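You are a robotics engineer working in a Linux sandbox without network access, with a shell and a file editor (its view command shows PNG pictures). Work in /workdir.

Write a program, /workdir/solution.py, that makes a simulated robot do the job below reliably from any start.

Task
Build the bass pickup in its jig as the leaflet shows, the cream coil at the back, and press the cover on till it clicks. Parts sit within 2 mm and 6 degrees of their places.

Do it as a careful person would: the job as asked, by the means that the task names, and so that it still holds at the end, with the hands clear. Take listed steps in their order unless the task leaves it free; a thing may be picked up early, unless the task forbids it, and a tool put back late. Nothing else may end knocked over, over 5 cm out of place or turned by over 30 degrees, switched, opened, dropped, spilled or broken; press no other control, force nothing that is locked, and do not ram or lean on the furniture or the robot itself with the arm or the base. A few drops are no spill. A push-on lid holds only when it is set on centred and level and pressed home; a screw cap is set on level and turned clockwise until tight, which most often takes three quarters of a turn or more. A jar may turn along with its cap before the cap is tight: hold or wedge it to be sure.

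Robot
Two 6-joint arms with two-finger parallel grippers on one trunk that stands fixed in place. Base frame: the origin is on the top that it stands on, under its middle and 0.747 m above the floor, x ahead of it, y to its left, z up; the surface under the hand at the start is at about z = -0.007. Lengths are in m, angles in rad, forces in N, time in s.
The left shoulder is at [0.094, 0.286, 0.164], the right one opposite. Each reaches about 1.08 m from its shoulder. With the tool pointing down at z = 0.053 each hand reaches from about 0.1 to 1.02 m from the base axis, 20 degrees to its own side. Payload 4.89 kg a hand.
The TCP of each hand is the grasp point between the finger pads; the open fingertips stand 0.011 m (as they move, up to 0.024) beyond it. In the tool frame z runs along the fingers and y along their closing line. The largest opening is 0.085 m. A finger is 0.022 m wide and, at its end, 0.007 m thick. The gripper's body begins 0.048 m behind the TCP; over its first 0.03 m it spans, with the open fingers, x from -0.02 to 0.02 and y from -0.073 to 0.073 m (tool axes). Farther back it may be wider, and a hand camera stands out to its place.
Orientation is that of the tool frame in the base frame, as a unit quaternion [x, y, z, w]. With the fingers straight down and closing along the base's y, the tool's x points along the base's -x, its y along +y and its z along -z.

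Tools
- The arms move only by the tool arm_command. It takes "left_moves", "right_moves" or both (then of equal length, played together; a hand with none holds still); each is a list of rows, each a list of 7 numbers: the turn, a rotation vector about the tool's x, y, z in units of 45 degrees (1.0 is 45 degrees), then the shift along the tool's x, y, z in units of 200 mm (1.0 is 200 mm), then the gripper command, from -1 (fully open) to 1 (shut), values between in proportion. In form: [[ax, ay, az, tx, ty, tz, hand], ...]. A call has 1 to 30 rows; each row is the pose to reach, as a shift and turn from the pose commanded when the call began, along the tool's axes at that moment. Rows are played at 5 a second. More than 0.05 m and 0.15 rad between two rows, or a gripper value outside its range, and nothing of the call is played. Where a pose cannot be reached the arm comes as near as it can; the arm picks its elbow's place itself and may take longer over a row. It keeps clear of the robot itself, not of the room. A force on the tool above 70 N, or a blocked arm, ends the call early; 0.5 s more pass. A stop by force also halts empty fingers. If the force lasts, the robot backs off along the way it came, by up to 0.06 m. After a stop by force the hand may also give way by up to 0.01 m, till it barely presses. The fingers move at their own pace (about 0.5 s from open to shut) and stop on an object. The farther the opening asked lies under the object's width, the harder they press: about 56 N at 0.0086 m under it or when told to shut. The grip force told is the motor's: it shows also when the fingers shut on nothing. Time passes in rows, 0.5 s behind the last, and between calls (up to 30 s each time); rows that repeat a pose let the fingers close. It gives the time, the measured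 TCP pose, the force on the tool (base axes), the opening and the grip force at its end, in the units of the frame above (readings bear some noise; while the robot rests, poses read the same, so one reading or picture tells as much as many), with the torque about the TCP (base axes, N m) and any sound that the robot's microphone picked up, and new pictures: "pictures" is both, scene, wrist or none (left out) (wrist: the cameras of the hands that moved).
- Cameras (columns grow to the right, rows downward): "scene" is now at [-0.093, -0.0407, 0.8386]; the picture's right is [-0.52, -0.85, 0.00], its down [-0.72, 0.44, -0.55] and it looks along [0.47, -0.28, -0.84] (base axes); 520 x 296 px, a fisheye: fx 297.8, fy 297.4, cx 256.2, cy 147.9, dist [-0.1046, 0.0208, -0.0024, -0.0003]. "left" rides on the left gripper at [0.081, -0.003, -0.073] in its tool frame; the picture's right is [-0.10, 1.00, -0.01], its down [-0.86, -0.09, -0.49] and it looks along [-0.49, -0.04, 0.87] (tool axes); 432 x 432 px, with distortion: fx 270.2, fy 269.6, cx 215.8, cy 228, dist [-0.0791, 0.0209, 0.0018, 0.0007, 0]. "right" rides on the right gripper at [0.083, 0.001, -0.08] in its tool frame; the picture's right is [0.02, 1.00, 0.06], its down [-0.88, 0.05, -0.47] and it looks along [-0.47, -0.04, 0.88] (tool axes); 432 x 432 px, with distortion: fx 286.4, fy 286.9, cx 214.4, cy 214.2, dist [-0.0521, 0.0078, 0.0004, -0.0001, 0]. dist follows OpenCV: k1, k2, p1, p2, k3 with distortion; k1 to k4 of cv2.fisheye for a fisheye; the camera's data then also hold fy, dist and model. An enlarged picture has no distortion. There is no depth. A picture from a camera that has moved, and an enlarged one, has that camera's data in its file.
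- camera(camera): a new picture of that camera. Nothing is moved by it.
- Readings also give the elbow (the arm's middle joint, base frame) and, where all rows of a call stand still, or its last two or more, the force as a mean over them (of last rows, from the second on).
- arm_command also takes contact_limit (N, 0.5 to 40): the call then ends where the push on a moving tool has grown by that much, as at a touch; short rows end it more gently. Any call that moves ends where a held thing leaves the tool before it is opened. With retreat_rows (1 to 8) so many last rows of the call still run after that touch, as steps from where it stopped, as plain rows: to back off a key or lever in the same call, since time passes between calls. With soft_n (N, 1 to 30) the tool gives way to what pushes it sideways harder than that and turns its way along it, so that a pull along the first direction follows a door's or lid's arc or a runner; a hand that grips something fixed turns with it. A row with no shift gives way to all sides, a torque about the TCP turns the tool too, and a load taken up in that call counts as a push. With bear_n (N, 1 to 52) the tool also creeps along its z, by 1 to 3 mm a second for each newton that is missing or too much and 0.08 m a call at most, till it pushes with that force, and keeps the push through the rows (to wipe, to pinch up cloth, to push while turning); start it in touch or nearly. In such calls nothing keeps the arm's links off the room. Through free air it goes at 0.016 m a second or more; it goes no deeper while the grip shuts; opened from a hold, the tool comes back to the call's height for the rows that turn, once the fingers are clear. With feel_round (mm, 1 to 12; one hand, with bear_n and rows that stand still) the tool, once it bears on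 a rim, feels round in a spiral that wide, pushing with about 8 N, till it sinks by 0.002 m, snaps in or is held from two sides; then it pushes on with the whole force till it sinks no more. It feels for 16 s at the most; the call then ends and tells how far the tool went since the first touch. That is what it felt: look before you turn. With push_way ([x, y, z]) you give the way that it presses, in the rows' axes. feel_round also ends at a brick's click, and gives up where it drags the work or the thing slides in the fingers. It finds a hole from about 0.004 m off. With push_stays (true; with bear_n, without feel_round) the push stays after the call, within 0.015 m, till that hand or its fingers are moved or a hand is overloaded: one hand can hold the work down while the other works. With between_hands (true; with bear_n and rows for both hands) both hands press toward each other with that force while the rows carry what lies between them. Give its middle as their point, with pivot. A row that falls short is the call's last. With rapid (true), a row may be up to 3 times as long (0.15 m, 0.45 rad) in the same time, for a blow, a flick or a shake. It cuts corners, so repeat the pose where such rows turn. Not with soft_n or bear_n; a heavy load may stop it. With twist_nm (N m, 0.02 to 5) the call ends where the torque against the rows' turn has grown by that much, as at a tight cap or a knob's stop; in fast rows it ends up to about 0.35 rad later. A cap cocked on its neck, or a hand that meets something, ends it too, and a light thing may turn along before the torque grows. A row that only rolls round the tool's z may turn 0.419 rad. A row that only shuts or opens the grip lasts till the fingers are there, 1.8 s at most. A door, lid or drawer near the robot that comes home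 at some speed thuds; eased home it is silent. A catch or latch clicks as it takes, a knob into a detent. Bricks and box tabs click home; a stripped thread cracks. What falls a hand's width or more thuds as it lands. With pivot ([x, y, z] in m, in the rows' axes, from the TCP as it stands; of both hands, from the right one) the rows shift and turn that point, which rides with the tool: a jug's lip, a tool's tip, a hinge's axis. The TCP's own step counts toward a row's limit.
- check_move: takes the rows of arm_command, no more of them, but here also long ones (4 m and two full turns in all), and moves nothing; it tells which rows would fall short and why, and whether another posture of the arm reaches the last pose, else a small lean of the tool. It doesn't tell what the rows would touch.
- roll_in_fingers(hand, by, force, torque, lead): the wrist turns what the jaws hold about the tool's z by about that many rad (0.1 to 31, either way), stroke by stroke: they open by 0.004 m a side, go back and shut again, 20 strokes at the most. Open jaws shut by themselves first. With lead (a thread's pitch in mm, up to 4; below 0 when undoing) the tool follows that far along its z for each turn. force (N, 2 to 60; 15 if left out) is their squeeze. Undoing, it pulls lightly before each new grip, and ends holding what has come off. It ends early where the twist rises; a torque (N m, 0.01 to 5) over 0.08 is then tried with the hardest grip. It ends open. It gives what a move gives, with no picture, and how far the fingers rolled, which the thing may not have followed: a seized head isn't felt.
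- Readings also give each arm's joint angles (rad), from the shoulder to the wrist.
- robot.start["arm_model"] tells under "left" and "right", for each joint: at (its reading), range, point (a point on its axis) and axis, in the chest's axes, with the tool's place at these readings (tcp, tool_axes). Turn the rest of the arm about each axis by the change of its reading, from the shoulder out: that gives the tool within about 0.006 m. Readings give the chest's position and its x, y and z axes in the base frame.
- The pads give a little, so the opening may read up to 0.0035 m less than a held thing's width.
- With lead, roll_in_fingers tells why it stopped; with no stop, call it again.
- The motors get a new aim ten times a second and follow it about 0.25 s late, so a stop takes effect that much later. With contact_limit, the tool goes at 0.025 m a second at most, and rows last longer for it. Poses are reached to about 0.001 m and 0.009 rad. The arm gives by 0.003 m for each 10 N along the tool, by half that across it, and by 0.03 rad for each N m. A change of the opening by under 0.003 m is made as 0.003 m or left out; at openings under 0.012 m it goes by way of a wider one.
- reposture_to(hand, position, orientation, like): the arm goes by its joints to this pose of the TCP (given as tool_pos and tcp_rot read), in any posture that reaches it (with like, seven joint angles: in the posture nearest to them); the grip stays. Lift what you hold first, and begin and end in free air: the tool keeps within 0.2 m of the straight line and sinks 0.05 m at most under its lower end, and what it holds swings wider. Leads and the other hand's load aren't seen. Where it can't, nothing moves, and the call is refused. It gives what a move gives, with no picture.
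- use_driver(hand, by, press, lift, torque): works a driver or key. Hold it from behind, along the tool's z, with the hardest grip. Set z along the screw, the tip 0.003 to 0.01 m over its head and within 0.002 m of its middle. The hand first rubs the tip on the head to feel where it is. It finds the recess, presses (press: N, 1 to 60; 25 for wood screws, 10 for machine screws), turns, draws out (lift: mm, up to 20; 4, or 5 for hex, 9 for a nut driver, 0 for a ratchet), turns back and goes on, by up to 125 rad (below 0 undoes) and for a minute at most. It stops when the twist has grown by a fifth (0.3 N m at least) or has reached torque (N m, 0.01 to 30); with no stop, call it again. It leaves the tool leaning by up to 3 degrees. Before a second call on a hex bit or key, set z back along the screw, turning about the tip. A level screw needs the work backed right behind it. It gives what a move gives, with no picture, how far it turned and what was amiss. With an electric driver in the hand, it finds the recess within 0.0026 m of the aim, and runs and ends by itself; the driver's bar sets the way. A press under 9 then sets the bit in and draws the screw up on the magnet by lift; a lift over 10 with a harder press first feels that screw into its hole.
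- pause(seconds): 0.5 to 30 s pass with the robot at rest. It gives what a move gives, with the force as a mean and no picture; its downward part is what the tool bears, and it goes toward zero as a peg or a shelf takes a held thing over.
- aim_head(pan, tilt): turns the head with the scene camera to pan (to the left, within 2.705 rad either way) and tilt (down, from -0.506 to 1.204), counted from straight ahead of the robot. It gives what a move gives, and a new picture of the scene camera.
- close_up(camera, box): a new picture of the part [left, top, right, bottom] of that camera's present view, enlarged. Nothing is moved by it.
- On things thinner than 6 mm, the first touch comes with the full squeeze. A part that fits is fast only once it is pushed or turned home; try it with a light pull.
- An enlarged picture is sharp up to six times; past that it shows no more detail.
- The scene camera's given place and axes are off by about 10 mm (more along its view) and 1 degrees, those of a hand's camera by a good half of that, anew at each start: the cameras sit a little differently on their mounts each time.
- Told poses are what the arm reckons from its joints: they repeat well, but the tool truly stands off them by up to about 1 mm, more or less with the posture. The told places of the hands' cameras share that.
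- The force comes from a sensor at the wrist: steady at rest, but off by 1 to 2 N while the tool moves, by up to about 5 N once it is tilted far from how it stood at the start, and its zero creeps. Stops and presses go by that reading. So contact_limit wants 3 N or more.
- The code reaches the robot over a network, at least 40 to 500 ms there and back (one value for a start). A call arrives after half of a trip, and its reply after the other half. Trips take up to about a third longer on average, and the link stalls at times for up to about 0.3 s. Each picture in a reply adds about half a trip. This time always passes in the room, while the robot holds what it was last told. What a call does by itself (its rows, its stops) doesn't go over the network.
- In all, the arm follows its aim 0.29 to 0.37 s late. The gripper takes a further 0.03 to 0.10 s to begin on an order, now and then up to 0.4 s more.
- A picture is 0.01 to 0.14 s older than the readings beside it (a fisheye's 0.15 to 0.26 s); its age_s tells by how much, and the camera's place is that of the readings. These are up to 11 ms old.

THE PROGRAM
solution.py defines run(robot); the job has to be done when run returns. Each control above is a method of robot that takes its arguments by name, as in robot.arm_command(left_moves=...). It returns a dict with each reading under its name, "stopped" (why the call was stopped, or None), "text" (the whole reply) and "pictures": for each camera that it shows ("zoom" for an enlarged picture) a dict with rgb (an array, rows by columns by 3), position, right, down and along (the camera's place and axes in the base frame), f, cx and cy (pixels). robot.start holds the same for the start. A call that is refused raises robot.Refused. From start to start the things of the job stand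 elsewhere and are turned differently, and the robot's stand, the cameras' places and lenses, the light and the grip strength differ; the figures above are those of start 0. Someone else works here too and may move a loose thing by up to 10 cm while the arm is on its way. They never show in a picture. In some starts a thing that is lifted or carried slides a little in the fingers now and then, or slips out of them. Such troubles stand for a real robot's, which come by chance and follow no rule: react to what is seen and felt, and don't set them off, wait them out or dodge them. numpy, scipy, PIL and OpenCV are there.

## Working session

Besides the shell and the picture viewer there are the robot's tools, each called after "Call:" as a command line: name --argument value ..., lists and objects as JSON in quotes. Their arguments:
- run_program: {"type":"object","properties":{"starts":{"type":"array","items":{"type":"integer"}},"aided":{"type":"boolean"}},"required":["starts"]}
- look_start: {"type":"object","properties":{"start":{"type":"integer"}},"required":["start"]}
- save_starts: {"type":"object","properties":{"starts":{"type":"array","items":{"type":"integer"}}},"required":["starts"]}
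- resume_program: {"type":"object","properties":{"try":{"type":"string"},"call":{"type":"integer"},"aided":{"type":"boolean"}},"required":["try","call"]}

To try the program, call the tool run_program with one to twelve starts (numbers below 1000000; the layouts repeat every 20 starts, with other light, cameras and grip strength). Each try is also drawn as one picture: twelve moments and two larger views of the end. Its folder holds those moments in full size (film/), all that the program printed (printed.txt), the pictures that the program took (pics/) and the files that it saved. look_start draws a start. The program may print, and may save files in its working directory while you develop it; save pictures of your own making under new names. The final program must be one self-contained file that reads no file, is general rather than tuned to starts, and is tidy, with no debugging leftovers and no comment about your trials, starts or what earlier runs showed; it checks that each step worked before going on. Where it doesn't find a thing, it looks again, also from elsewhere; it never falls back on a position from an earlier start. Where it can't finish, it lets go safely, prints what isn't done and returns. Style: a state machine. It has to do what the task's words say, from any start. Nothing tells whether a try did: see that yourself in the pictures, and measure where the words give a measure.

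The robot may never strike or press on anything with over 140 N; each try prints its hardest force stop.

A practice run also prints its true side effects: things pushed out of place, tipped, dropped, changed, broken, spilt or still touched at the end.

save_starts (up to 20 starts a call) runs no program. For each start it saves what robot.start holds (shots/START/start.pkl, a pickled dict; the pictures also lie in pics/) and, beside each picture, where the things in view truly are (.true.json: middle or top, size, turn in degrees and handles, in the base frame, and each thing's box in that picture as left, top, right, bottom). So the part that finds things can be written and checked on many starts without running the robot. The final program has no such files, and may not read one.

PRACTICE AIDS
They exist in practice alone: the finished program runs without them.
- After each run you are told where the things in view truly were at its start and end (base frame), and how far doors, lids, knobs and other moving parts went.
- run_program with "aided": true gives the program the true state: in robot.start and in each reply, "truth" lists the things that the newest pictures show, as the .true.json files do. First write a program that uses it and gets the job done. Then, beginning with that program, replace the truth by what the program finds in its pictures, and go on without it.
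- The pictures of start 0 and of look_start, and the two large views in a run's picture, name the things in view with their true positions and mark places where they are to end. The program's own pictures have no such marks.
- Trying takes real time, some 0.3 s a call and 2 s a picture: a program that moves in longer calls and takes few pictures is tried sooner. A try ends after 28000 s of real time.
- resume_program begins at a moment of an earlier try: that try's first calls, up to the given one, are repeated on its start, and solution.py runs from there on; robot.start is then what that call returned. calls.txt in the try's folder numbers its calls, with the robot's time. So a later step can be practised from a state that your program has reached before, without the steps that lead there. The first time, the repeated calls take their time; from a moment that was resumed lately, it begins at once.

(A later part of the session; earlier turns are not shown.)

Call:
run_program --starts '[26,29]'

```text
start 26: the program ran to its end; ended at 1160 s after 748 calls; force stops 0; side effects: none; picture: runs/021_start26/film.png
truly, at the start (base frame, m): bar magnet middle [0.225, 0.252, 0.02], turned -84.0 degrees; cream coil middle [0.289, 0.259, 0.016], turned -84.0 degrees; black coil middle [0.364, 0.198, 0.016], turned 71.0 degrees; pole piece middle [0.438, -0.075, 0.022], turned -41.0 degrees; pole piece middle [0.471, -0.05, 0.022], turned 64.0 degrees; pole piece middle [0.515, 0.085, 0.022], turned 63.0 degrees; pickup cover middle [0.437, 0.095, 0.022], turned 38.0 degrees; pickup leaflet middle [0.634, 0.107, 0.13], turned -84.0 degrees; pickup kit board middle [0.357, 0.078, 0.011], turned -84.0 degrees; pickup base plate middle [0.313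, 0.073, 0.029], turned -84.0 degrees
truly, at the end (base frame, m): cream coil middle [0.325, 0.075, 0.038], turned -84.0 degrees; black coil middle [0.302, 0.072, 0.038], turned 96.0 degrees; pole piece middle [0.324, 0.084, 0.036], turned 70.0 degrees; pole piece middle [0.299, 0.1, 0.036], turned 63.0 degrees; pole piece middle [0.326, 0.066, 0.036], turned -132.0 degrees; pole piece middle [0.328, 0.047, 0.036], turned -8.0 degrees; pole piece middle [0.322, 0.103, 0.036], turned -145.0 degrees; pole piece middle [0.305, 0.044, 0.036], turned 169.0 degrees; pole piece middle [0.301, 0.082, 0.036], turned 122.0 degrees; pole piece middle [0.303, 0.063, 0.036], turned 17.0 degrees; pickup cover middle [0.314, 0.074, 0.036], turned 96.0 degrees; pickup base plate middle [0.314, 0.074, 0.029], turned -84.0 degrees; pickup kit board middle [0.358, 0.078, 0.011], turned -84.0 degrees; pickup leaflet middle [0.634, 0.107, 0.13], turned -84.0 degrees
The pickup is built and its cover has clicked home.

start 29: the program ran to its end; ended at 1675 s after 994 calls; force stops 0; side effects: none; picture: runs/021_start29/film.png
truly, at the start (base frame, m): bar magnet middle [0.251, 0.235, 0.017], turned -96.0 degrees; cream coil middle [0.314, 0.228, 0.013], turned -96.0 degrees; black coil middle [0.386, 0.166, 0.013], turned 57.0 degrees; pole piece middle [0.275, -0.288, 0.007], turned 108.0 degrees; pickup cover middle [0.407, 0.03, 0.018], turned 138.0 degrees; pickup leaflet middle [0.618, 0.02, 0.127], turned -96.0 degrees; blue band t-shirt middle [0.771, 0.387, 0.036], its own corners (two of the hem, then the upper outer ends) [[0.774, 0.5, -0.004], [0.792, 0.368, -0.004], [0.659, 0.493, -0.004], [0.841, 0.452, -0.004]], the middle of its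 top edge [0.727, 0.266, -0.002], 13% lying open
truly, at the end (base frame, m): cream coil middle [0.31, 0.046, 0.035], turned -96.0 degrees; black coil middle [0.288, 0.048, 0.035], turned 84.0 degrees; pole piece middle [0.285, 0.021, 0.032], turned -106.0 degrees; pole piece middle [0.287, 0.039, 0.032], turned 163.0 degrees; pole piece middle [0.307, 0.019, 0.032], turned -41.0 degrees; pole piece middle [0.312, 0.055, 0.032], turned -17.0 degrees; pole piece middle [0.314, 0.073, 0.032], turned -60.0 degrees; pole piece middle [0.289, 0.058, 0.032], turned 73.0 degrees; pole piece middle [0.291, 0.076, 0.032], turned 28.0 degrees; pole piece middle [0.309, 0.037, 0.032], turned -175.0 degrees; pickup cover middle [0.299, 0.047, 0.032], turned -96.0 degrees; pickup base plate middle [0.299, 0.047, 0.026], turned -96.0 degrees; pickup kit board middle [0.342, 0.042, 0.008], turned -96.0 degrees; pickup leaflet middle [0.618, 0.02, 0.127], turned -96.0 degrees
The pickup is built and its cover has clicked home.
```

```bash
cd /workdir/dev; cat ev.sh ev2.sh; sh ev2.sh 021 200; python build.py
```

```text
for d in /workdir/runs/$1_start*; do echo "== $(basename $d) $(grep CAL $d/dev.log | awk '{print $3, $(NF-0)}' | tr '\n' ' ') $(tail -1 $d/printed.txt)"; grep -E "SLID|FALLEN|MISSING|REFUSAL|REFUSED|CORRECTED|TILTED|PRESSED|FAILED|HEAVY|MOVED|STATE (pass_over|survey|sweep|dropped|set_down|stand_up|take_back|give_up|roll_over|topple|find_bench.*[a-z])" $d/dev.log | head -${2:-25} | sed -E 's/ +/ /g; s/STATE //; s/ of the//; s/inserted//' | cut -c1-60 | tr '\n' '|'; echo; done
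for d in /workdir/runs/$1_start*; do echo "== $(basename $d) $(tail -1 $d/printed.txt | cut -c1-60)"; grep -v "cmd " $d/dev.log | grep -E "INJECTED|FALLEN|FAILED|REFUSED|REFUSAL|MISSING|accept|pass_over|survey|sweep|stand_up|set_down|PRESSED|dropped|SLID" | sed -E 's/ +/ /g; s/STATE ([a-z_]+).*/\1/; s/inserted.*REFUSED/R/; s/(FALLEN \[[^]]*\]) \[.* ([^ ]+) ?\]/\1 \2/; s/\.[0-9]+ +(-?[0-9]+)\.[0-9]* +(-?[0-9]+)\.[0-9]* *\]/ \1 \2]/; s/INJECTED/I/; s/ False//' | awk '{printf "%s|", $0} /accept/{print ""}' | cut -c1-${2:-420}; echo; done
== 021_start26 The pickup is built and its cover has clicked home.
56 I 15|56 dropped|64 FALLEN [-16 10 11] 0.02 0.8|72 set_down|107 PRESSED -0.24|109 accept|
116 pass_over|117 survey|143 I 25|143 dropped|151 FALLEN [-38 35 9] 0.92 0.57|175 PRESSED 0.45|176 accept|
189 I 25|189 dropped|197 FALLEN [-31 6 29] 1. 0.65|217 accept|
230 I 80|230 dropped|238 FALLEN [-112 -24 -0] 1. 0.67|258 accept|
271 I 40|271 dropped|279 FALLEN [31 34 15] 1. 0.82|299 accept|
312 I 80|312 dropped|320 FALLEN [-49 -59 -1] 1. 0.71|340 accept|
353 I 3|353 dropped|361 FALLEN [ 95 12 -10] 0. 0.69|368 stand_up|378 SLID|408 accept|
421 I 40|421 dropped|429 FALLEN [ 30 60 -12] 0. 0.68|436 stand_up|476 accept|
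489 I 40|489 dropped|497 FALLEN [ 36 -62 -8] 0. 0.69|504 stand_up|514 SLID|547 PRESSED -0.25|548 accept|
561 I 3|561 dropped|569 FALLEN [ 15 -70 -9] 0. 0.71|576 stand_up|619 PRESSED -0.15|620 accept|
632 I 80|632 dropped|640 FALLEN [ 22 63 -11] 0. 0.73|647 stand_up|687 accept|
703 I 3|703 dropped|711 FALLEN [ 0 14 24] 0.89 0.81|745 PRESSED -0.23 True|746 accept|

== 021_start29 The pickup is built and its cover has clicked home.
124 pass_over|124 survey|149 I 15|149 dropped|157 FALLEN [-17 24 7] 0.03 0.78|165 set_down|168 dropped|176 FALLEN [ 16 115 12] 1. 0.64|183 GRASP FAILED|186 pass_over|193 FALLEN [14 64 -8] 0.01 0.71|20
278 I 15|278 dropped|286 FALLEN [-25 10 14] 1. 0.73|306 accept|
319 I 60|319 dropped|327 FALLEN [-61 61 -7] 1. 0.75|334 set_down|366 accept|
379 I 60|379 dropped|387 FALLEN [ 95 -7 -16] 0. 0.72|394 stand_up|404 SLID|434 accept|
452 I 60|452 dropped|460 FALLEN [81 -4 -9] 0. 0.76|467 stand_up|477 SLID|510 PRESSED -0.9|511 accept|
523 I 15|523 dropped|531 FALLEN [ 59 -74 -1] 1. 0.75|554 PRESSED -0.8|555 accept|
568 I 8|568 dropped|576 FALLEN [ 84 -44 -13] 0. 0.75|583 stand_up|593 SLID|617 R|629 PRESSED -0.8|630 accept|
643 I 80|643 dropped|651 FALLEN [ 53 -53 -2] 1. 0.89|671 accept|
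684 I 8|684 dropped|692 FALLEN [ -6 -11 24] 0. 0.77|699 stand_up|726 dropped|734 FALLEN [ -0 -81 -1] 1. 0.76|754 accept|
767 I 3|767 dropped|775 FALLEN [ 50 -30 5] 0. 0.69|782 set_down|801 stand_up|811 SLID|832 stand_up|872 accept|
912 I 60|912 dropped|920 FALLEN [-26 -59 -2] 1. 0.73|940 accept|
956 I 60|956 dropped|964 FALLEN [ 2 72 -2] 1. 0.83|991 PRESSED -0.47 True|992 accept|

1753 lines
```

View /workdir/runs/021_start29/film.png

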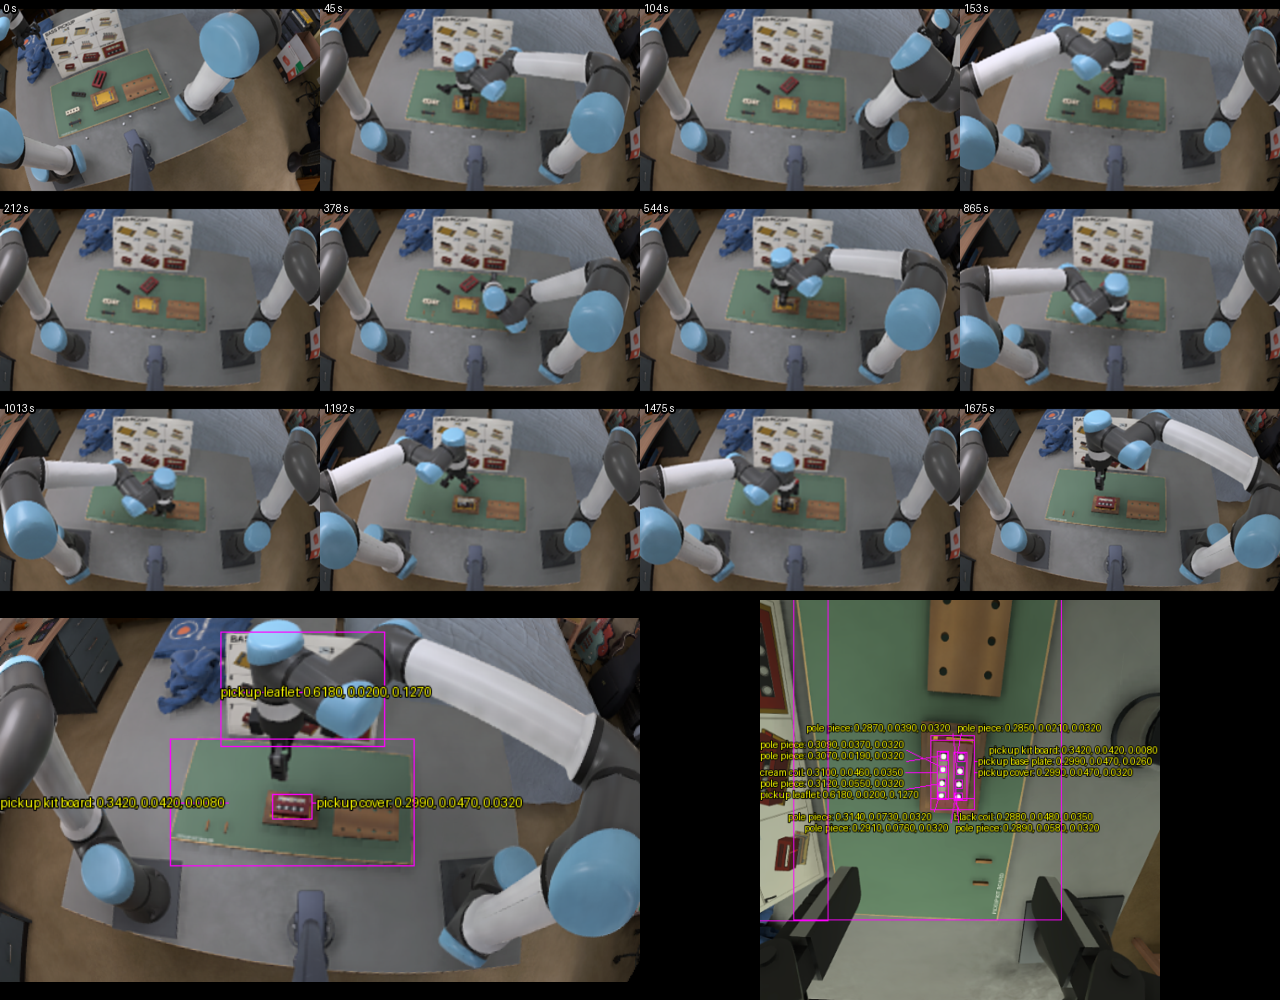

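Call:
run_program --starts '[1,40,41,42,63,44,45,66,47,48]'

```text
start 1: the program ran to its end; ended at 693 s after 473 calls; force stops 0; side effects: none; picture: runs/022_start1/film.png
truly, at the start (base frame, m): bar magnet middle [0.159, 0.186, 0.016], turned 93.0 degrees; cream coil middle [0.21, 0.139, 0.012], turned -117.0 degrees; black coil middle [0.274, 0.204, 0.012], turned -84.0 degrees; pole piece middle [0.392, -0.104, 0.018], turned -121.0 degrees; pole piece middle [0.357, -0.043, 0.018], turned -78.0 degrees; pole piece middle [0.357, -0.072, 0.018], turned -167.0 degrees; pole piece middle [0.324, -0.033, 0.018], turned -81.0 degrees; pickup cover middle [0.328, 0.056, 0.018], turned -165.0 degrees; pickup leaflet middle [0.549, 0.075, 0.127], turned -83.0 degrees; blue band t-shirt middle [0.628, 0.448, 0.036], its own corners (two of the hem, then the upper outer ends) [[0.608, 0.558, -0.004], [0.652, 0.433, -0.005], [0.496, 0.528, -0.004], [0.683, 0.525, -0.005]], the middle of its top edge [0.609, 0.32, -0.003], 13% lying open; pickup kit board middle [0.278, 0.022, 0.008], turned -84.0 degrees; pickup base plate middle [0.235, 0.017, 0.025], turned -84.0 degrees
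truly, at the end (base frame, m): cream coil middle [0.247, 0.019, 0.034], turned -84.0 degrees; black coil middle [0.224, 0.017, 0.034], turned -85.0 degrees; pole piece middle [0.25, -0.008, 0.032], turned -54.0 degrees; pole piece middle [0.223, 0.026, 0.032], turned -5.0 degrees; pole piece middle [0.224, 0.009, 0.032], turned -96.0 degrees; pole piece middle [0.244, 0.046, 0.032], turned 135.0 degrees; pole piece middle [0.221, 0.044, 0.032], turned -153.0 degrees; pole piece middle [0.248, 0.01, 0.032], turned -118.0 degrees; pole piece middle [0.227, -0.01, 0.032], turned -94.0 degrees; pole piece middle [0.246, 0.028, 0.032], turned 80.0 degrees; pickup cover middle [0.235, 0.018, 0.032], turned -84.0 degrees; pickup base plate middle [0.235, 0.018, 0.025], turned -84.0 degrees; pickup kit board middle [0.278, 0.022, 0.008], turned -84.0 degrees; pickup leaflet middle [0.549, 0.075, 0.127], turned -83.0 degrees
The pickup is built and its cover has clicked home.

start 40: the program ran to its end; ended at 624 s after 442 calls; force stops 0; side effects: none; picture: runs/022_start40/film.png
truly, at the start (base frame, m): bar magnet middle [0.169, 0.219, 0.015], turned -121.0 degrees; cream coil middle [0.229, 0.222, 0.011], turned -87.0 degrees; black coil middle [0.305, 0.167, 0.011], turned -32.0 degrees; pickup cover middle [0.343, -0.011, 0.016], turned -175.0 degrees; pickup leaflet middle [0.578, 0.085, 0.126], turned -95.0 degrees; blue band t-shirt middle [0.654, 0.458, 0.035], its own corners (two of the hem, then the upper outer ends) [[0.639, 0.569, -0.005], [0.677, 0.442, -0.005], [0.526, 0.545, -0.005], [0.713, 0.533, -0.006]], the middle of its top edge [0.629, 0.331, -0.004], 13% lying open; pickup kit board middle [0.284, 0.049, 0.006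], turned -87.0 degrees; pickup base plate middle [0.242, 0.047, 0.023], turned -87.0 degrees
truly, at the end (base frame, m): cream coil middle [0.254, 0.048, 0.032], turned -87.0 degrees; black coil middle [0.232, 0.047, 0.032], turned 93.0 degrees; pole piece middle [0.255, 0.022, 0.03], turned 54.0 degrees; pole piece middle [0.254, 0.057, 0.03], turned 20.0 degrees; pole piece middle [0.231, 0.073, 0.03], turned -100.0 degrees; pole piece middle [0.232, 0.038, 0.03], turned -31.0 degrees; pole piece middle [0.231, 0.056, 0.03], turned 171.0 degrees; pole piece middle [0.233, 0.021, 0.03], turned -56.0 degrees; pole piece middle [0.253, 0.075, 0.03], turned 104.0 degrees; pole piece middle [0.255, 0.039, 0.03], turned -76.0 degrees; pickup cover middle [0.243, 0.047, 0.03], turned 93.0 degrees; pickup base plate middle [0.243, 0.047, 0.023], turned -87.0 degrees; pickup kit board middle [0.284, 0.049, 0.006], turned -87.0 degrees; pickup leaflet middle [0.578, 0.085, 0.126], turned -95.0 degrees
The pickup is built and its cover has clicked home.

start 41: the program ran to its end; ended at 554 s after 409 calls; force stops 0; side effects: none; picture: runs/022_start41/film.png
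truly, at the start (base frame, m): bar magnet middle [0.159, 0.186, 0.016], turned 93.0 degrees; cream coil middle [0.21, 0.139, 0.012], turned -117.0 degrees; black coil middle [0.274, 0.204, 0.012], turned -84.0 degrees; pickup cover middle [0.328, 0.056, 0.018], turned -165.0 degrees; pickup leaflet middle [0.549, 0.075, 0.127], turned -83.0 degrees; blue band t-shirt middle [0.628, 0.448, 0.036], its own corners (two of the hem, then the upper outer ends) [[0.607, 0.558, -0.004], [0.652, 0.433, -0.005], [0.496, 0.528, -0.004], [0.683, 0.525, -0.005]], the middle of its top edge [0.609, 0.32, -0.003], 13% lying open; pickup kit board middle [0.278, 0.022, 0.008], turned -84.0 degrees; pickup base plate middle [0.235, 0.017, 0.025], turned -84.0 degrees
truly, at the end (base frame, m): cream coil middle [0.248, 0.022, 0.034], turned -84.0 degrees; black coil middle [0.225, 0.02, 0.034], turned -85.0 degrees; pole piece middle [0.245, 0.05, 0.032], turned -50.0 degrees; pole piece middle [0.25, -0.005, 0.032], turned -8.0 degrees; pole piece middle [0.226, 0.011, 0.032], turned -95.0 degrees; pole piece middle [0.247, 0.031, 0.032], turned 130.0 degrees; pole piece middle [0.248, 0.013, 0.032], turned 118.0 degrees; pole piece middle [0.222, 0.047, 0.032], turned -118.0 degrees; pole piece middle [0.228, -0.007, 0.032], turned -74.0 degrees; pole piece middle [0.224, 0.029, 0.032], turned -53.0 degrees; pickup cover middle [0.236, 0.021, 0.032], turned -85.0 degrees; pickup base plate middle [0.236, 0.021, 0.025], turned -84.0 degrees; pickup kit board middle [0.279, 0.024, 0.008], turned -84.0 degrees; pickup leaflet middle [0.549, 0.075, 0.127], turned -83.0 degrees
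The pickup is built and its cover has clicked home.

start 42: the program ran to its end; ended at 558 s after 420 calls; force stops 0; side effects: none; picture: runs/022_start42/film.png
truly, at the start (base frame, m): bar magnet middle [0.253, 0.156, 0.021], turned 87.0 degrees; cream coil middle [0.316, 0.152, 0.017], turned -93.0 degrees; black coil middle [0.418, 0.055, 0.017], turned 113.0 degrees; pole piece middle [0.477, -0.19, 0.022], turned -7.0 degrees; pickup cover middle [0.45, -0.087, 0.022], turned 88.0 degrees; pickup leaflet middle [0.631, -0.051, 0.131], turned -93.0 degrees; blue band t-shirt middle [0.766, 0.332, 0.04], its own corners (two of the hem, then the upper outer ends) [[0.763, 0.445, 0.0], [0.787, 0.314, 0.0], [0.648, 0.432, 0.0], [0.832, 0.401, -0.001]], the middle of its top edge [0.727, 0.209, 0.001], 13% lying open; pickup kit board middle [0.354, -0.035, 0.012], turned -93.0 degrees; pickup base plate middle [0.311, -0.032, 0.03], turned -93.0 degrees
truly, at the end (base frame, m): cream coil middle [0.323, -0.032, 0.039], turned -93.0 degrees; black coil middle [0.299, -0.031, 0.039], turned 87.0 degrees; pole piece middle [0.301, -0.003, 0.037], turned -150.0 degrees; pole piece middle [0.324, -0.005, 0.037], turned -128.0 degrees; pole piece middle [0.322, -0.06, 0.037], turned 73.0 degrees; pole piece middle [0.3, -0.021, 0.037], turned 120.0 degrees; pole piece middle [0.298, -0.058, 0.037], turned -127.0 degrees; pole piece middle [0.322, -0.042, 0.037], turned 64.0 degrees; pole piece middle [0.323, -0.023, 0.037], turned 38.0 degrees; pole piece middle [0.299, -0.04, 0.037], turned -105.0 degrees; pickup cover middle [0.311, -0.032, 0.036], turned 87.0 degrees; pickup base plate middle [0.311, -0.032, 0.03], turned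 -93.0 degrees; pickup kit board middle [0.354, -0.035, 0.012], turned -93.0 degrees; pickup leaflet middle [0.631, -0.051, 0.131], turned -93.0 degrees
The pickup is built and its cover has clicked home.

start 63: the program ran to its end; ended at 494 s after 418 calls; force stops 0; side effects: none; picture: runs/022_start63/film.png
truly, at the start (base frame, m): bar magnet middle [0.226, 0.191, 0.017], turned -103.0 degrees; cream coil middle [0.231, 0.129, 0.013], turned -145.0 degrees; black coil middle [0.336, 0.174, 0.013], turned -97.0 degrees; pole piece middle [0.435, -0.036, 0.019], turned 127.0 degrees; pole piece middle [0.459, 0.073, 0.019], turned -23.0 degrees; pickup cover middle [0.361, 0.013, 0.018], turned -159.0 degrees; blue band t-shirt middle [0.734, 0.338, 0.037], its own corners (two of the hem, then the upper outer ends) [[0.738, 0.451, -0.003], [0.754, 0.319, -0.003], [0.623, 0.445, -0.003], [0.805, 0.403, -0.004]], the middle of its top edge [0.688, 0.217, -0.002], 13% lying open; pickup leaflet middle [0.584, -0.018, 0.128], turned -96.0 degrees; pickup kit board middle [0.3, -0.002, 0.009], turned -97.0 degrees; pickup base plate middle [0.258, 0.003, 0.026], turned -97.0 degrees
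truly, at the end (base frame, m): cream coil middle [0.27, 0.002, 0.034], turned -97.0 degrees; black coil middle [0.247, 0.004, 0.034], turned -97.0 degrees; pole piece middle [0.272, 0.01, 0.032], turned -131.0 degrees; pole piece middle [0.274, 0.028, 0.032], turned -177.0 degrees; pole piece middle [0.244, -0.022, 0.032], turned 76.0 degrees; pole piece middle [0.247, -0.004, 0.032], turned -131.0 degrees; pole piece middle [0.251, 0.031, 0.032], turned 163.0 degrees; pole piece middle [0.269, -0.008, 0.032], turned -151.0 degrees; pole piece middle [0.249, 0.013, 0.032], turned -86.0 degrees; pole piece middle [0.266, -0.025, 0.032], turned 27.0 degrees; pickup cover middle [0.259, 0.002, 0.032], turned 83.0 degrees; pickup base plate middle [0.259, 0.002, 0.026], turned -97.0 degrees; pickup kit board middle [0.301, -0.002, 0.009], turned -97.0 degrees; pickup leaflet middle [0.584, -0.018, 0.128], turned -96.0 degrees
The pickup is built and its cover has clicked home.

start 44: the program ran to its end; ended at 674 s after 482 calls; force stops 0; side effects: none; picture: runs/022_start44/film.png
truly, at the start (base frame, m): bar magnet middle [0.136, 0.219, 0.013], turned -84.0 degrees; cream coil middle [0.198, 0.225, 0.01], turned -84.0 degrees; black coil middle [0.259, 0.231, 0.01], turned -84.0 degrees; pickup cover middle [0.331, 0.038, 0.015], turned 174.0 degrees; pickup leaflet middle [0.539, 0.077, 0.124], turned -84.0 degrees; blue band t-shirt middle [0.612, 0.476, 0.033], its own corners (two of the hem, then the upper outer ends) [[0.592, 0.587, -0.007], [0.636, 0.462, -0.007], [0.48, 0.556, -0.007], [0.667, 0.554, -0.007]], the middle of its top edge [0.594, 0.348, -0.005], 13% lying open
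truly, at the end (base frame, m): cream coil middle [0.231, 0.047, 0.031], turned -84.0 degrees; black coil middle [0.209, 0.045, 0.031], turned -84.0 degrees; pole piece middle [0.208, 0.053, 0.029], turned -39.0 degrees; pole piece middle [0.229, 0.074, 0.029], turned 167.0 degrees; pole piece middle [0.211, 0.018, 0.029], turned 62.0 degrees; pole piece middle [0.232, 0.037, 0.029], turned -102.0 degrees; pole piece middle [0.234, 0.02, 0.029], turned -98.0 degrees; pole piece middle [0.206, 0.071, 0.029], turned 167.0 degrees; pole piece middle [0.231, 0.056, 0.029], turned 73.0 degrees; pole piece middle [0.21, 0.035, 0.029], turned -115.0 degrees; pickup cover middle [0.22, 0.045, 0.029], turned 96.0 degrees; pickup base plate middle [0.22, 0.045, 0.022], turned -84.0 degrees; pickup kit board middle [0.263, 0.05, 0.005], turned -84.0 degrees; pickup leaflet middle [0.539, 0.077, 0.124], turned -84.0 degrees
The pickup is built and its cover has clicked home.

start 45: the program ran to its end; ended at 830 s after 539 calls; force stops 0; side effects: none; picture: runs/022_start45/film.png
truly, at the start (base frame, m): bar magnet middle [0.218, 0.118, 0.014], turned -84.0 degrees; cream coil middle [0.288, 0.056, 0.011], turned 90.0 degrees; black coil middle [0.393, 0.067, 0.011], turned -57.0 degrees; pole piece middle [0.457, -0.202, 0.016], turned -71.0 degrees; pole piece middle [0.446, -0.154, 0.016], turned -13.0 degrees; pickup cover middle [0.456, -0.018, 0.016], turned -73.0 degrees; pickup leaflet middle [0.626, -0.01, 0.125], turned -83.0 degrees; pickup kit board middle [0.346, -0.048, 0.006], turned -84.0 degrees; pickup base plate middle [0.304, -0.053, 0.023], turned -84.0 degrees
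truly, at the end (base frame, m): cream coil middle [0.315, -0.052, 0.032], turned 96.0 degrees; black coil middle [0.293, -0.054, 0.032], turned -83.0 degrees; pole piece middle [0.292, -0.046, 0.03], turned -111.0 degrees; pole piece middle [0.318, -0.079, 0.03], turned 17.0 degrees; pole piece middle [0.29, -0.028, 0.03], turned 162.0 degrees; pole piece middle [0.294, -0.063, 0.03], turned -24.0 degrees; pole piece middle [0.312, -0.025, 0.03], turned -102.0 degrees; pole piece middle [0.296, -0.081, 0.03], turned -2.0 degrees; pole piece middle [0.316, -0.061, 0.03], turned 70.0 degrees; pole piece middle [0.314, -0.043, 0.03], turned -72.0 degrees; pickup cover middle [0.304, -0.053, 0.03], turned -84.0 degrees; pickup base plate middle [0.304, -0.053, 0.023], turned -84.0 degrees; pickup kit board middle [0.346, -0.048, 0.006], turned -84.0 degrees; pickup leaflet middle [0.626, -0.01, 0.125], turned -83.0 degrees
The pickup is built and its cover has clicked home.

start 66: the program ran to its end; ended at 645 s after 481 calls; force stops 0; side effects: none; picture: runs/022_start66/film.png
truly, at the start (base frame, m): bar magnet middle [0.225, 0.252, 0.02], turned -84.0 degrees; cream coil middle [0.289, 0.259, 0.016], turned -84.0 degrees; black coil middle [0.364, 0.198, 0.016], turned 71.0 degrees; pole piece middle [0.438, -0.075, 0.022], turned -41.0 degrees; pole piece middle [0.471, -0.05, 0.022], turned 64.0 degrees; pole piece middle [0.515, 0.085, 0.022], turned 63.0 degrees; pole piece middle [0.377, -0.069, 0.022], turned 80.0 degrees; pickup cover middle [0.437, 0.095, 0.022], turned 38.0 degrees; pickup leaflet middle [0.634, 0.107, 0.13], turned -84.0 degrees; pickup kit board middle [0.357, 0.078, 0.011], turned -84.0 degrees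; pickup base plate middle [0.313, 0.073, 0.029], turned -84.0 degrees
truly, at the end (base frame, m): cream coil middle [0.325, 0.075, 0.038], turned -84.0 degrees; black coil middle [0.302, 0.073, 0.038], turned 96.0 degrees; pole piece middle [0.301, 0.082, 0.036], turned 22.0 degrees; pole piece middle [0.328, 0.047, 0.036], turned 129.0 degrees; pole piece middle [0.299, 0.1, 0.036], turned 164.0 degrees; pole piece middle [0.323, 0.103, 0.036], turned -70.0 degrees; pole piece middle [0.326, 0.066, 0.036], turned -93.0 degrees; pole piece middle [0.305, 0.045, 0.036], turned 129.0 degrees; pole piece middle [0.325, 0.084, 0.036], turned -173.0 degrees; pole piece middle [0.303, 0.063, 0.036], turned 149.0 degrees; pickup cover middle [0.314, 0.074, 0.036], turned 96.0 degrees; pickup base plate middle [0.314, 0.074, 0.029], turned -84.0 degrees; pickup kit board middle [0.357, 0.078, 0.011], turned -84.0 degrees; pickup leaflet middle [0.634, 0.107, 0.13], turned -84.0 degrees
The pickup is built and its cover has clicked home.

start 47: the program ran to its end; ended at 584 s after 418 calls; force stops 0; side effects: none; picture: runs/022_start47/film.png
truly, at the start (base frame, m): bar magnet middle [0.273, 0.193, 0.016], turned -95.0 degrees; cream coil middle [0.334, 0.187, 0.012], turned -95.0 degrees; black coil middle [0.391, 0.13, 0.012], turned -55.0 degrees; pole piece middle [0.377, 0.096, 0.018], turned -55.0 degrees; pickup cover middle [0.462, 0.041, 0.018], turned 3.0 degrees; pickup leaflet middle [0.64, -0.021, 0.127], turned -95.0 degrees; pickup kit board middle [0.364, 0.005, 0.008], turned -95.0 degrees; pickup base plate middle [0.322, 0.009, 0.025], turned -95.0 degrees; blue band t-shirt middle [0.788, 0.357, 0.036], its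 own corners (two of the hem, then the upper outer ends) [[0.79, 0.469, -0.004], [0.809, 0.338, -0.004], [0.674, 0.461, -0.004], [0.857, 0.422, -0.004]], the middle of its top edge [0.746, 0.234, -0.002], 13% lying open
truly, at the end (base frame, m): cream coil middle [0.334, 0.008, 0.034], turned -95.0 degrees; black coil middle [0.311, 0.01, 0.034], turned -95.0 degrees; pole piece middle [0.335, 0.017, 0.031], turned 101.0 degrees; pole piece middle [0.309, -0.016, 0.031], turned -122.0 degrees; pole piece middle [0.314, 0.037, 0.031], turned 96.0 degrees; pole piece middle [0.31, 0.001, 0.031], turned 163.0 degrees; pole piece middle [0.312, 0.019, 0.031], turned 141.0 degrees; pole piece middle [0.331, -0.019, 0.031], turned 141.0 degrees; pole piece middle [0.336, 0.035, 0.031], turned -49.0 degrees; pole piece middle [0.333, -0.001, 0.031], turned 166.0 degrees; pickup cover middle [0.322, 0.009, 0.031], turned -96.0 degrees; pickup base plate middle [0.322, 0.009, 0.025], turned -95.0 degrees; pickup kit board middle [0.364, 0.005, 0.008], turned -95.0 degrees; pickup leaflet middle [0.64, -0.021, 0.127], turned -95.0 degrees
The pickup is built and its cover has clicked home.

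start 48: the program ran to its end; ended at 551 s after 357 calls; force stops 0; side effects: none; picture: runs/022_start48/film.png
truly, at the start (base frame, m): bar magnet middle [0.277, 0.232, 0.022], turned 81.0 degrees; cream coil middle [0.296, 0.16, 0.018], turned -120.0 degrees; black coil middle [0.392, 0.219, 0.018], turned -97.0 degrees; pole piece middle [0.379, -0.023, 0.023], turned -103.0 degrees; pole piece middle [0.338, -0.296, 0.012], turned -4.0 degrees; pole piece middle [0.362, -0.097, 0.023], turned 162.0 degrees; pickup cover middle [0.427, 0.084, 0.023], turned 66.0 degrees; pickup leaflet middle [0.633, 0.016, 0.132], turned -96.0 degrees; pickup base plate middle [0.311, 0.041, 0.031], turned -97.0 degrees; pickup kit board middle [0.355, 0.035, 0.013], turned -97.0 degrees; blue band t-shirt middle [0.789, 0.376, 0.041], its own corners (two of the hem, then the upper outer ends) [[0.793, 0.488, 0.001], [0.809, 0.356, 0.0], [0.678, 0.483, 0.0], [0.86, 0.44, 0.0]], the middle of its top edge [0.743, 0.255, 0.002], 13% lying open
truly, at the end (base frame, m): cream coil middle [0.324, 0.04, 0.04], turned -97.0 degrees; black coil middle [0.3, 0.043, 0.04], turned -97.0 degrees; pole piece middle [0.327, 0.068, 0.038], turned 49.0 degrees; pole piece middle [0.302, 0.052, 0.038], turned -13.0 degrees; pole piece middle [0.304, 0.071, 0.038], turned -48.0 degrees; pole piece middle [0.325, 0.049, 0.038], turned 139.0 degrees; pole piece middle [0.297, 0.015, 0.038], turned 72.0 degrees; pole piece middle [0.32, 0.013, 0.038], turned -52.0 degrees; pole piece middle [0.323, 0.031, 0.038], turned -123.0 degrees; pole piece middle [0.299, 0.033, 0.038], turned -148.0 degrees; pickup cover middle [0.312, 0.041, 0.038], turned 83.0 degrees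; pickup base plate middle [0.312, 0.041, 0.031], turned -97.0 degrees; pickup kit board middle [0.355, 0.035, 0.013], turned -97.0 degrees; pickup leaflet middle [0.633, 0.016, 0.132], turned -96.0 degrees
The pickup is built and its cover has clicked home.
```

```bash
cd /workdir/dev; cp -r src /tmp/src_022; sh ev.sh 022 40
```

```text
== 022_start1 right 0.26  The pickup is built and its cover has clicked home.
55 dropped magnet|63 FALLEN [-114.67 -60.81 -7.78] [0.17 0.98 0.09] 0.6|69 GRASP FAILED|72 pass_over magnet|78 FALLEN [-67.73 -87.68 -8.23] [ 0.17 0.99 -0.01] 0.73|86 set_down magnet|123 PRESSED -0.37 False|161 dropped black coil|169 FALLEN [-87.48 18.3 1.63] [-0.22 0.04 0.97] 0.6|265 PRESSED -0.35 False|365 PRESSED -0.55 False|377 set_down pole 4 black coil|396 stand_up pole 4 black coil|470 PRESSED -0.14 True|
== 022_start40 right 0.29 left 0.37  The pickup is built and its cover has clicked home.
61  [-0.71 0.02 7.62] REFUSED|74 PRESSED -0.44 False|112 dropped black coil|120 FALLEN [-85.13 45.72 -7.55] [0. 0. 1.] 0.75|280 dropped pole 1 black coil|288 FALLEN [ 114.23 -156.36 -12.59] [0. 0. 1.] 0.8|311 PRESSED -0.68 False|330  [ 0.51 -0. 20.75] REFUSED|330 CORRECTED -1.22|362  [ 0.04 0.01 19.7 ] REFUSED|365  [ 0.03 -0.19 19.5 ] REFUSED|377 PRESSED -0.78 False|423  [-0.32 0.13 7.29] REFUSED|439 PRESSED -0.59 True|
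== 022_start41 right 0.19  The pickup is built and its cover has clicked home.
71 PRESSED -0.36 False|100 PRESSED 0.15 False|304 stand_up pole 4 black coil|315 SLID|338  [-0.38 0.29 20.95] REFUSED|341  [-0.27 0.38 20.65] REFUSED|344  [ 0.54 0.5 20.85] REFUSED|356 PRESSED -0.32 False|378  [-0.27 -0.55 19.79] REFUSED|381  [ 0.02 0.2 20.69] REFUSED|384  [ 0.77 -0.24 19.49] REFUSED|406 PRESSED -0.02 True|
== 022_start42 right 0.26 left 0.43  The pickup is built and its cover has clicked home.
61  [ 0.43 -0.33 6.89] REFUSED|74 PRESSED -0.23 False|103 PRESSED 0.1 False|247 SLID|309 PRESSED -0.67 False|337 PRESSED -0.77 False|365 PRESSED -0.47 False|373 pass_over cover|373 survey cover|417 PRESSED -0.35 True|
== 022_start44 right 0.25 left 0.23  The pickup is built and its cover has clicked home.
124 pass_over magnet|124 survey magnet|164 PRESSED -0.53 False|193 PRESSED 0.01 False|368 PRESSED -0.62 False|396 PRESSED -0.52 False|479 PRESSED -0.31 True|
== 022_start45 right 0.23 left 0.2  The pickup is built and its cover has clicked home.
125 pass_over magnet|125 survey magnet|164 PRESSED -0.66 False|194 PRESSED -0.06 False|279 dropped pole 3 cream coil|287 FALLEN [86.78 95.57 0.27] [0. 0. 1.] 0.69|356  [ 0.41 0.15 18.83] REFUSED|359  [ 0.3 0. 18.83] REFUSED|362  [ 0.3 0. 18.63] REFUSED|383 dropped pole 2 black coil|391 FALLEN [ 46.11 -76.65 -2.29] [0. 0. 1.] 0.68|405  [-0.25 0.21 19.2 ] REFUSED|417 PRESSED -0.62 False|431 SLID|436  [ 0.08 0.82 20.14] REFUSED|439  [-0.21 0.05 19.54] REFUSED|442  [ 0.7 0.04 20.64] REFUSED|454 PRESSED -0.72 False|467 dropped pole 4 black coil|475 FALLEN [137.51 5.05 5.81] [0. 0. 1.] 0.69|484 SLID|489  [-0.25 -0.27 19.22] REFUSED|501 PRESSED -0.62 False|536 PRESSED -0.32 True|
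== 022_start47 right 0.24 left 0.66  The pickup is built and its cover has clicked home.
62  [-0.31 0.48 7.06] REFUSED|65  [-0.82 -0.17 7.36] REFUSED|68  [0.37 0.74 7.06] REFUSED|81 PRESSED -0.58 False|110 PRESSED -0.13 False|171 dropped pole 2 cream coil|179 FALLEN [ 76.24 -86.97 -1.87] [0. 0. 1.] 0.77|250 PRESSED -0.64 False|415 PRESSED -0.66 True|
== 022_start48 right 0.26  The pickup is built and its cover has clicked home.
71 PRESSED -0.29 False|100 PRESSED 0.45 False|354 PRESSED -0.11 True|
== 022_start63 right 0.23 left 0.43  The pickup is built and its cover has clicked home.
95 PRESSED 0.47 False|277 PRESSED -0.88 False|328 PRESSED -0.98 False|415 PRESSED -0.79 True|
== 022_start66 right 0.2  The pickup is built and its cover has clicked home.
61  [0.41 0.55 7.89] REFUSED|64  [-0.73 -0.47 7.9 ] REFUSED|67  [ 0.53 -0.27 7.29] REFUSED|70  [-1.2 -0.12 7.8 ] REFUSED|78  [0.21 1.28 7.99] REFUSED|81  [ 0.05 -0.21 7.79] REFUSED|84  [ 0.74 -0.38 7.69] REFUSED|87  [-1.66 -0.23 7.99] REFUSED|95  [0.7 0.69 8.09] REFUSED|98  [-0.84 0.04 8.09] REFUSED|101  [ 0.43 -0.62 8.09] REFUSED|104  [-0.63 0.53 8.09] REFUSED|105 set_down magnet|120 PRESSED -3.71 False|122 survey magnet|141 pass_over magnet|142 survey magnet|183 PRESSED -1.01 False|197 dropped cream coil|205 FALLEN [-130.82 -1.25 -6.81] [0. 0. 1.] 0.72|324 PRESSED -0.9 False|478 PRESSED -0.69 True|
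```

```bash
cd /workdir/dev; cat lg.sh; grep " jig " ../runs/022_start41/dev.log | cut -c1-90 | tail -14; sh lg.sh 022_start41 290 345 | cut -c1-230
```

```text
awk -v a=$2 -v b=$3 '$1>=a && $1<=b' /workdir/runs/$1/dev.log | grep -vE "${4:-xxxx}" | sed -E "s/stopped in row.*(tool got|force|opened)/STOP/; s/ +/ /g; s/'contact_limit'/cl/" | cut -c1-170
187   jig [-0.11  0.45  0.   -0.06 -0.06  0.29] 0.58
196   jig [-0.82  0.19  0.   -0.03  0.01  1.35] 0.51
211   jig [ 0.14 -0.05  0.   -0.01 -0.    1.93] 0.51
220   jig [-0.09 -0.04  0.   -0.03  0.02  0.92] 0.52
235   jig [-0.43  0.55  0.   -0.03 -0.06 -0.31] 0.59
244   jig [-0.36  0.32  0.   -0.05 -0.05 -2.47] 0.52
259   jig [-0.29  0.36  0.   -0.03 -0.06  2.3 ] 0.52
268   jig [-0.44  0.29  0.   -0.05 -0.02 -2.39] 0.52
283   jig [-0.16  0.29  0.   -0.02 -0.02  0.36] 0.51
292   jig [-0.3   0.11  0.   -0.03 -0.01 -1.04] 0.58
334   jig [-2.38  1.43  0.    0.01  0.03  0.08] 0.52
352   jig [-2.92  1.01  0.    0.04  0.01 -0.04] 0.54
374   jig [ -2.96   1.79   0.    -0.    -0.   -13.15] 0.49
393   jig [-2.47  1.48  0.   -0.   -0.   -1.48] 0.7
290 cmd r 12 [224.4 7.7 93. ] err [-0.18 0.16 -0.63 0.15 -2.82 -3.76] F [0.6, -0.1, -1.2] open 15.7 0.1 t 385.9
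291 cmd r 3 [224.4 7.7 92.8] err [-0.15 0.14 -0.33 -0.31 5.93 -1.89] F [-0.4, 0.2, -0.8] open 85.1 0.1 t 387.6
292 jig [-0.3 0.11 0. -0.03 -0.01 -1.04] 0.58
293 VERIFY pole 3 of the black coil [-0. -0.19 0.2 1.89 -0.01 -0. ] 0.83 True
293 STATE accept pole 3 of the black coil
293 STATE choose pole 4 of the black coil
293 STATE locate pole 4 of the black coil
294 plan right cost 2.98 gap 5 yaw 17.7 lean -0.0 refused 0
296 cmd r 10 [ 156.7 -140.1 94.8] err [-0.02 -0.28 0.14 2.28 -1.66 -2.34] F [0.4, 0.7, -0.1] open 54.4 0.0 t 391.2
297 first [-0.77 2.17 0.01] False 0.84
297 STATE grasp pole 4 of the black coil
298 plan right cost 2.98 gap 5 yaw 16.86 lean -0.0 refused 0
299 cmd r 6 [ 112.4 -151. 51.8] err [ 0.41 0.38 -0.85 4.26 -1.15 -0.85] F [0.4, 0.2, 0.3] open 33.3 0.0 t 394.0
300 tri 0.88 0.75 0.73
300 tilt [-0.88 0.05 -0.55 -1.09 -6.16 -0. ] 0.75 
300 second [ 120.84 -148.46 -1.25] moved [ 0.26 0.46 -0. ] foot -11.84 uv [ 152.2 -128.3] 0.87
301 cmd r 3 [ 112.5 -151. 51.6] err [ 0.14 0.19 -0.28 4.26 -1.15 -0.85] F [0.7, 0.0, -0.1] open 19.2 0.0 t 395.9
302 cmd r 8 [ 113. -151.3 20.1] err [ 0.3 -0.41 -0.16 4.28 -0.35 2.88] F [0.3, 0.5, -0.3] open 19.2 0.1 {cl: 5} t 398.3
303 cmd r 3 [ 112.9 -151.3 20.1] err [ 0.3 -0.25 -0.11 4.28 -0.35 2.88] F [0.5, 0.5, -0.4] open 8.8 45.6 t 399.8
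304 cmd r 4 [ 113. -151.5 66.1] err [ 0.26 -0.47 -0. 4.28 -0.35 2.88] F [0.1, 0.2, -0.6] open 8.8 45.8 t 401.3
304 STATE stand_up pole 4 of the black coil
305 stage [161.06 -49.98 6.03] 125.7 0
306 cmd r 20 [187.1 -32.8 65.6] err [-0.7 0.39 0.5 4.29 1.52 4.05] F [0.5, 0.8, -0.7] open 8.8 45.9 t 406.2
307 cmd r 5 [166.1 -56.8 66.2] err [ 0.08 -0.11 -0.1 1.78 -0.56 -0.67] F [-0.5, 0.8, -0.8] open 8.8 45.9 t 408.0
308 cmd r 6 [165.9 -56.9 36.5] err [ 0.05 0.11 0.44 1.78 -0.56 2.03] F [-0.4, 0.8, -0.2] open 8.8 46.0 {cl: 8} t 409.9
309 cmd r 6 [166. -56.7 31. ] err [-0.06 -0.09 -2.06 1.78 -0.56 2.03] F [-0.1, 0.8, 0.7] open 8.8 46.0 {cl: 3} STOP t 411.9
310 cmd r 3 [166. -56.7 31. ] err [-0.05 -0.07 -0. 1.78 -0.56 2.03] F [-0.2, 0.3, -0.3] open 13.6 0.0 t 413.5
311 cmd r 8 [149.2 -34.7 30.2] err [-0.19 0.71 0.54 -1.83 2.14 -5.15] F [4.7, 3.9, -0.6] open 13.6 0.0 t 416.7
312 cmd r 1 [149.3 -34.6 29.3] err [ 0.13 0.58 0.29 -1.83 2.14 -5.15] F [4.3, 3.6, -0.4] open 13.6 0.0 t 417.6
313 cmd r 3 [149.3 -34.6 29.3] err [ 0.1 0.47 0.24 -1.83 2.14 -5.15] F [4.2, 3.3, -0.5] open 8.8 45.6 t 419.1
314 cmd r 15 [172.6 -65.9 51.8] err [-0.34 -0.08 -0.46 -4.24 3.24 -2.14] F [-0.1, 0.0, -0.1] open 8.8 45.6 t 422.9
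315 hold still [-0.56 -0.32 -0.07 -0.04 -0.05 -0. ] 0.34 free [ 2.45 0.5 10.8 2.06 -80.48 -0.01] 0.73
315 SLID
316 cmd r 1 [173.5 -67.5 52. ] err [ 0.31 0.6 -0.42 1.72 0.63 -3.48] F [-0.9, 0.0, -0.7] open 8.8 46.0 t 424.2
317 cmd r 4 [173.9 -67. 40. ] err [-3.34 -0.03 -6.33 1.72 0.63 -3.48] F [1.0, 0.3, 0.3] open 8.8 45.7 {cl: 8} STOP t 425.8
317 STATE release pole 4 of the black coil
318 cmd r 3 [173.9 -67. 39.9] err [ 0.24 -0.05 -0.03 1.64 0.6 -3.31] F [0.2, -0.2, -0.4] open 15.7 0.1 t 427.5
319 cmd r 3 [179.1 -75.6 57.1] err [ 0.23 0.71 0.07 0.76 -1.12 -3.07] F [-0.2, -0.2, -0.8] open 15.7 0.0 t 428.8
320 cmd r 2 [179.4 -75.7 76.9] err [ 0.4 0.4 -0.09 1.64 0.6 -3.31] F [-0.2, 0.4, -0.7] open 15.7 0.1 t 430.0
320 STATE locate pole 4 of the black coil
321 plan right cost 0.01 gap 5 yaw 50.83 lean -0.0 refused 0
323 cmd r 14 [190.3 -15.7 132.4] err [-0.12 -0.71 -0.1 3.61 1.72 0.07] F [-0.2, 0.5, -0.8] open 54.7 0.0 t 433.8
324 first [ 3.77 -3.42 -12.17] True 0.65
324 STATE grasp pole 4 of the black coil
325 plan right cost 0.02 gap 5 yaw 60.0 lean -0.0 refused 0
326 cmd r 6 [164.9 -53.6 76. ] err [-0.02 0.13 0.13 2.74 -0.19 4.44] F [0.3, 0.0, -0.5] open 32.8 0.0 t 436.7
327 tri 0.52 0.71 0.66
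327 tilt [-0.19 -0.29 0.55 2.27 -1.37 0. ] 0.71 
327 second [164.93 -53.41 18.18] moved [-0.09 0.24 0.64] foot 0.0 uv [ 63.06 -75.6 ] 0.94
328 cmd r 3 [164.9 -53.7 76.2] err [ 0.08 0.03 -0.12 2.46 -0.17 -2.2 ] F [0.4, 0.5, -0.4] open 18.9 0.1 t 438.7
329 cmd r 8 [164.9 -53.3 46.1] err [-0.1 0.06 -0.33 2.14 -0. -1.78] F [0.4, 0.2, -0.3] open 18.9 0.0 {cl: 5} t 441.1
330 cmd r 3 [164.9 -53.3 46.2] err [-0.07 0.05 -0.33 2.14 -0. -1.78] F [0.4, 0.2, 0.3] open 8.8 46.0 t 442.6
331 cmd r 4 [165. -53.5 92.4] err [ 0.05 -0.14 -0.2 2.14 -0. -1.78] F [0.0, 0.7, -0.3] open 8.8 46.0 t 444.1
331 STATE carry pole 4 of the black coil
332 cmd r 7 [226.1 -10.6 94.1] err [ 0.28 -0.14 0.16 -0.2 3.43 -1.62] F [-0.2, 0.1, -0.2] open 8.8 46.1 t 446.2
333 hold still [-0.11 -0.25 0. -0.74 -1.05 0. ] 0.67 free [-0.11 -0.28 0.01 -2.38 -2.79 0. ] 0.68
334 jig [-2.38 1.43 0. 0.01 0.03 0.08] 0.52
335 cmd r 1 [228.1 -8.5 87.1] err [-0.18 -0.28 0.15 -0.18 3.08 -3.46] F [-0.5, 0.6, 0.0] open 8.8 45.9 t 447.9
336 cmd r 2 [228.1 -8.2 82.8] err [-0.21 0.02 0.45 -2.18 2.98 -3.46] F [0.2, 0.1, -0.6] open 8.8 45.6 {cl: 5} t 449.1
336 STATE insert pole 4 of the black coil
337 cmd r 1 [228.1 -8.5 81.6] err [-0.18 -0.2 0.15 -2.18 2.98 -3.46] F [-0.1, 0.2, -0.3] open 8.8 46.0 {cl: 6} t 450.0
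338 cmd r 9 [228.1 -7.9 81.2] err [ -0.23 0.4 -16.25 -2.18 2.98 -3.46] F [0.3, 0.4, 0.1] open 8.8 45.4 {cl: 8} STOP t 451.4
338 inserted [-0.38 0.29 20.95] REFUSED
339 cmd r 1 [228.1 -8.6 84.9] err [-0.1 -0.34 0.3 -0.18 3.08 -3.46] F [-0.1, 0.2, -0.8] open 8.8 45.4 t 452.3
339 STATE insert pole 4 of the black coil
340 cmd r 2 [228.3 -8.2 81.9] err [-0.41 -0. -0.15 -2.18 2.98 -3.46] F [-0.2, 0.2, -0.4] open 8.8 46.3 {cl: 6} t 453.4
341 cmd r 9 [228.2 -8. 80.9] err [ -0.32 0.29 -15.95 -2.18 2.98 -3.46] F [0.2, 0.5, 0.2] open 8.8 46.1 {cl: 8} STOP t 454.8
341 inserted [-0.27 0.38 20.65] REFUSED
342 cmd r 1 [228.1 -8.3 85. ] err [-0.1 -0.11 -0.1 -0.18 3.08 -3.46] F [-0.2, 0.7, -0.9] open 8.8 45.8 t 455.7
342 STATE insert pole 4 of the black coil
343 cmd r 2 [228.1 -8.1 82.1] err [-0.22 0.82 -0.35 -2.18 2.98 -3.46] F [0.3, 1.3, -0.1] open 8.8 45.8 {cl: 6} t 456.9
344 cmd r 9 [228.4 -8.8 81.1] err [ -0.43 0.17 -16.15 -2.18 2.98 -3.46] F [0.1, 1.2, 0.5] open 8.8 45.7 {cl: 8} STOP t 458.3
344 inserted [ 0.54 0.5 20.85] REFUSED
345 cmd r 1 [228.4 -8.7 85.2] err [-0.37 0.1 -0.1 -0.18 3.08 -3.46] F [0.2, 0.0, -0.2] open 8.8 45.0 t 459.3
345 STATE insert pole 4 of the black coil
```

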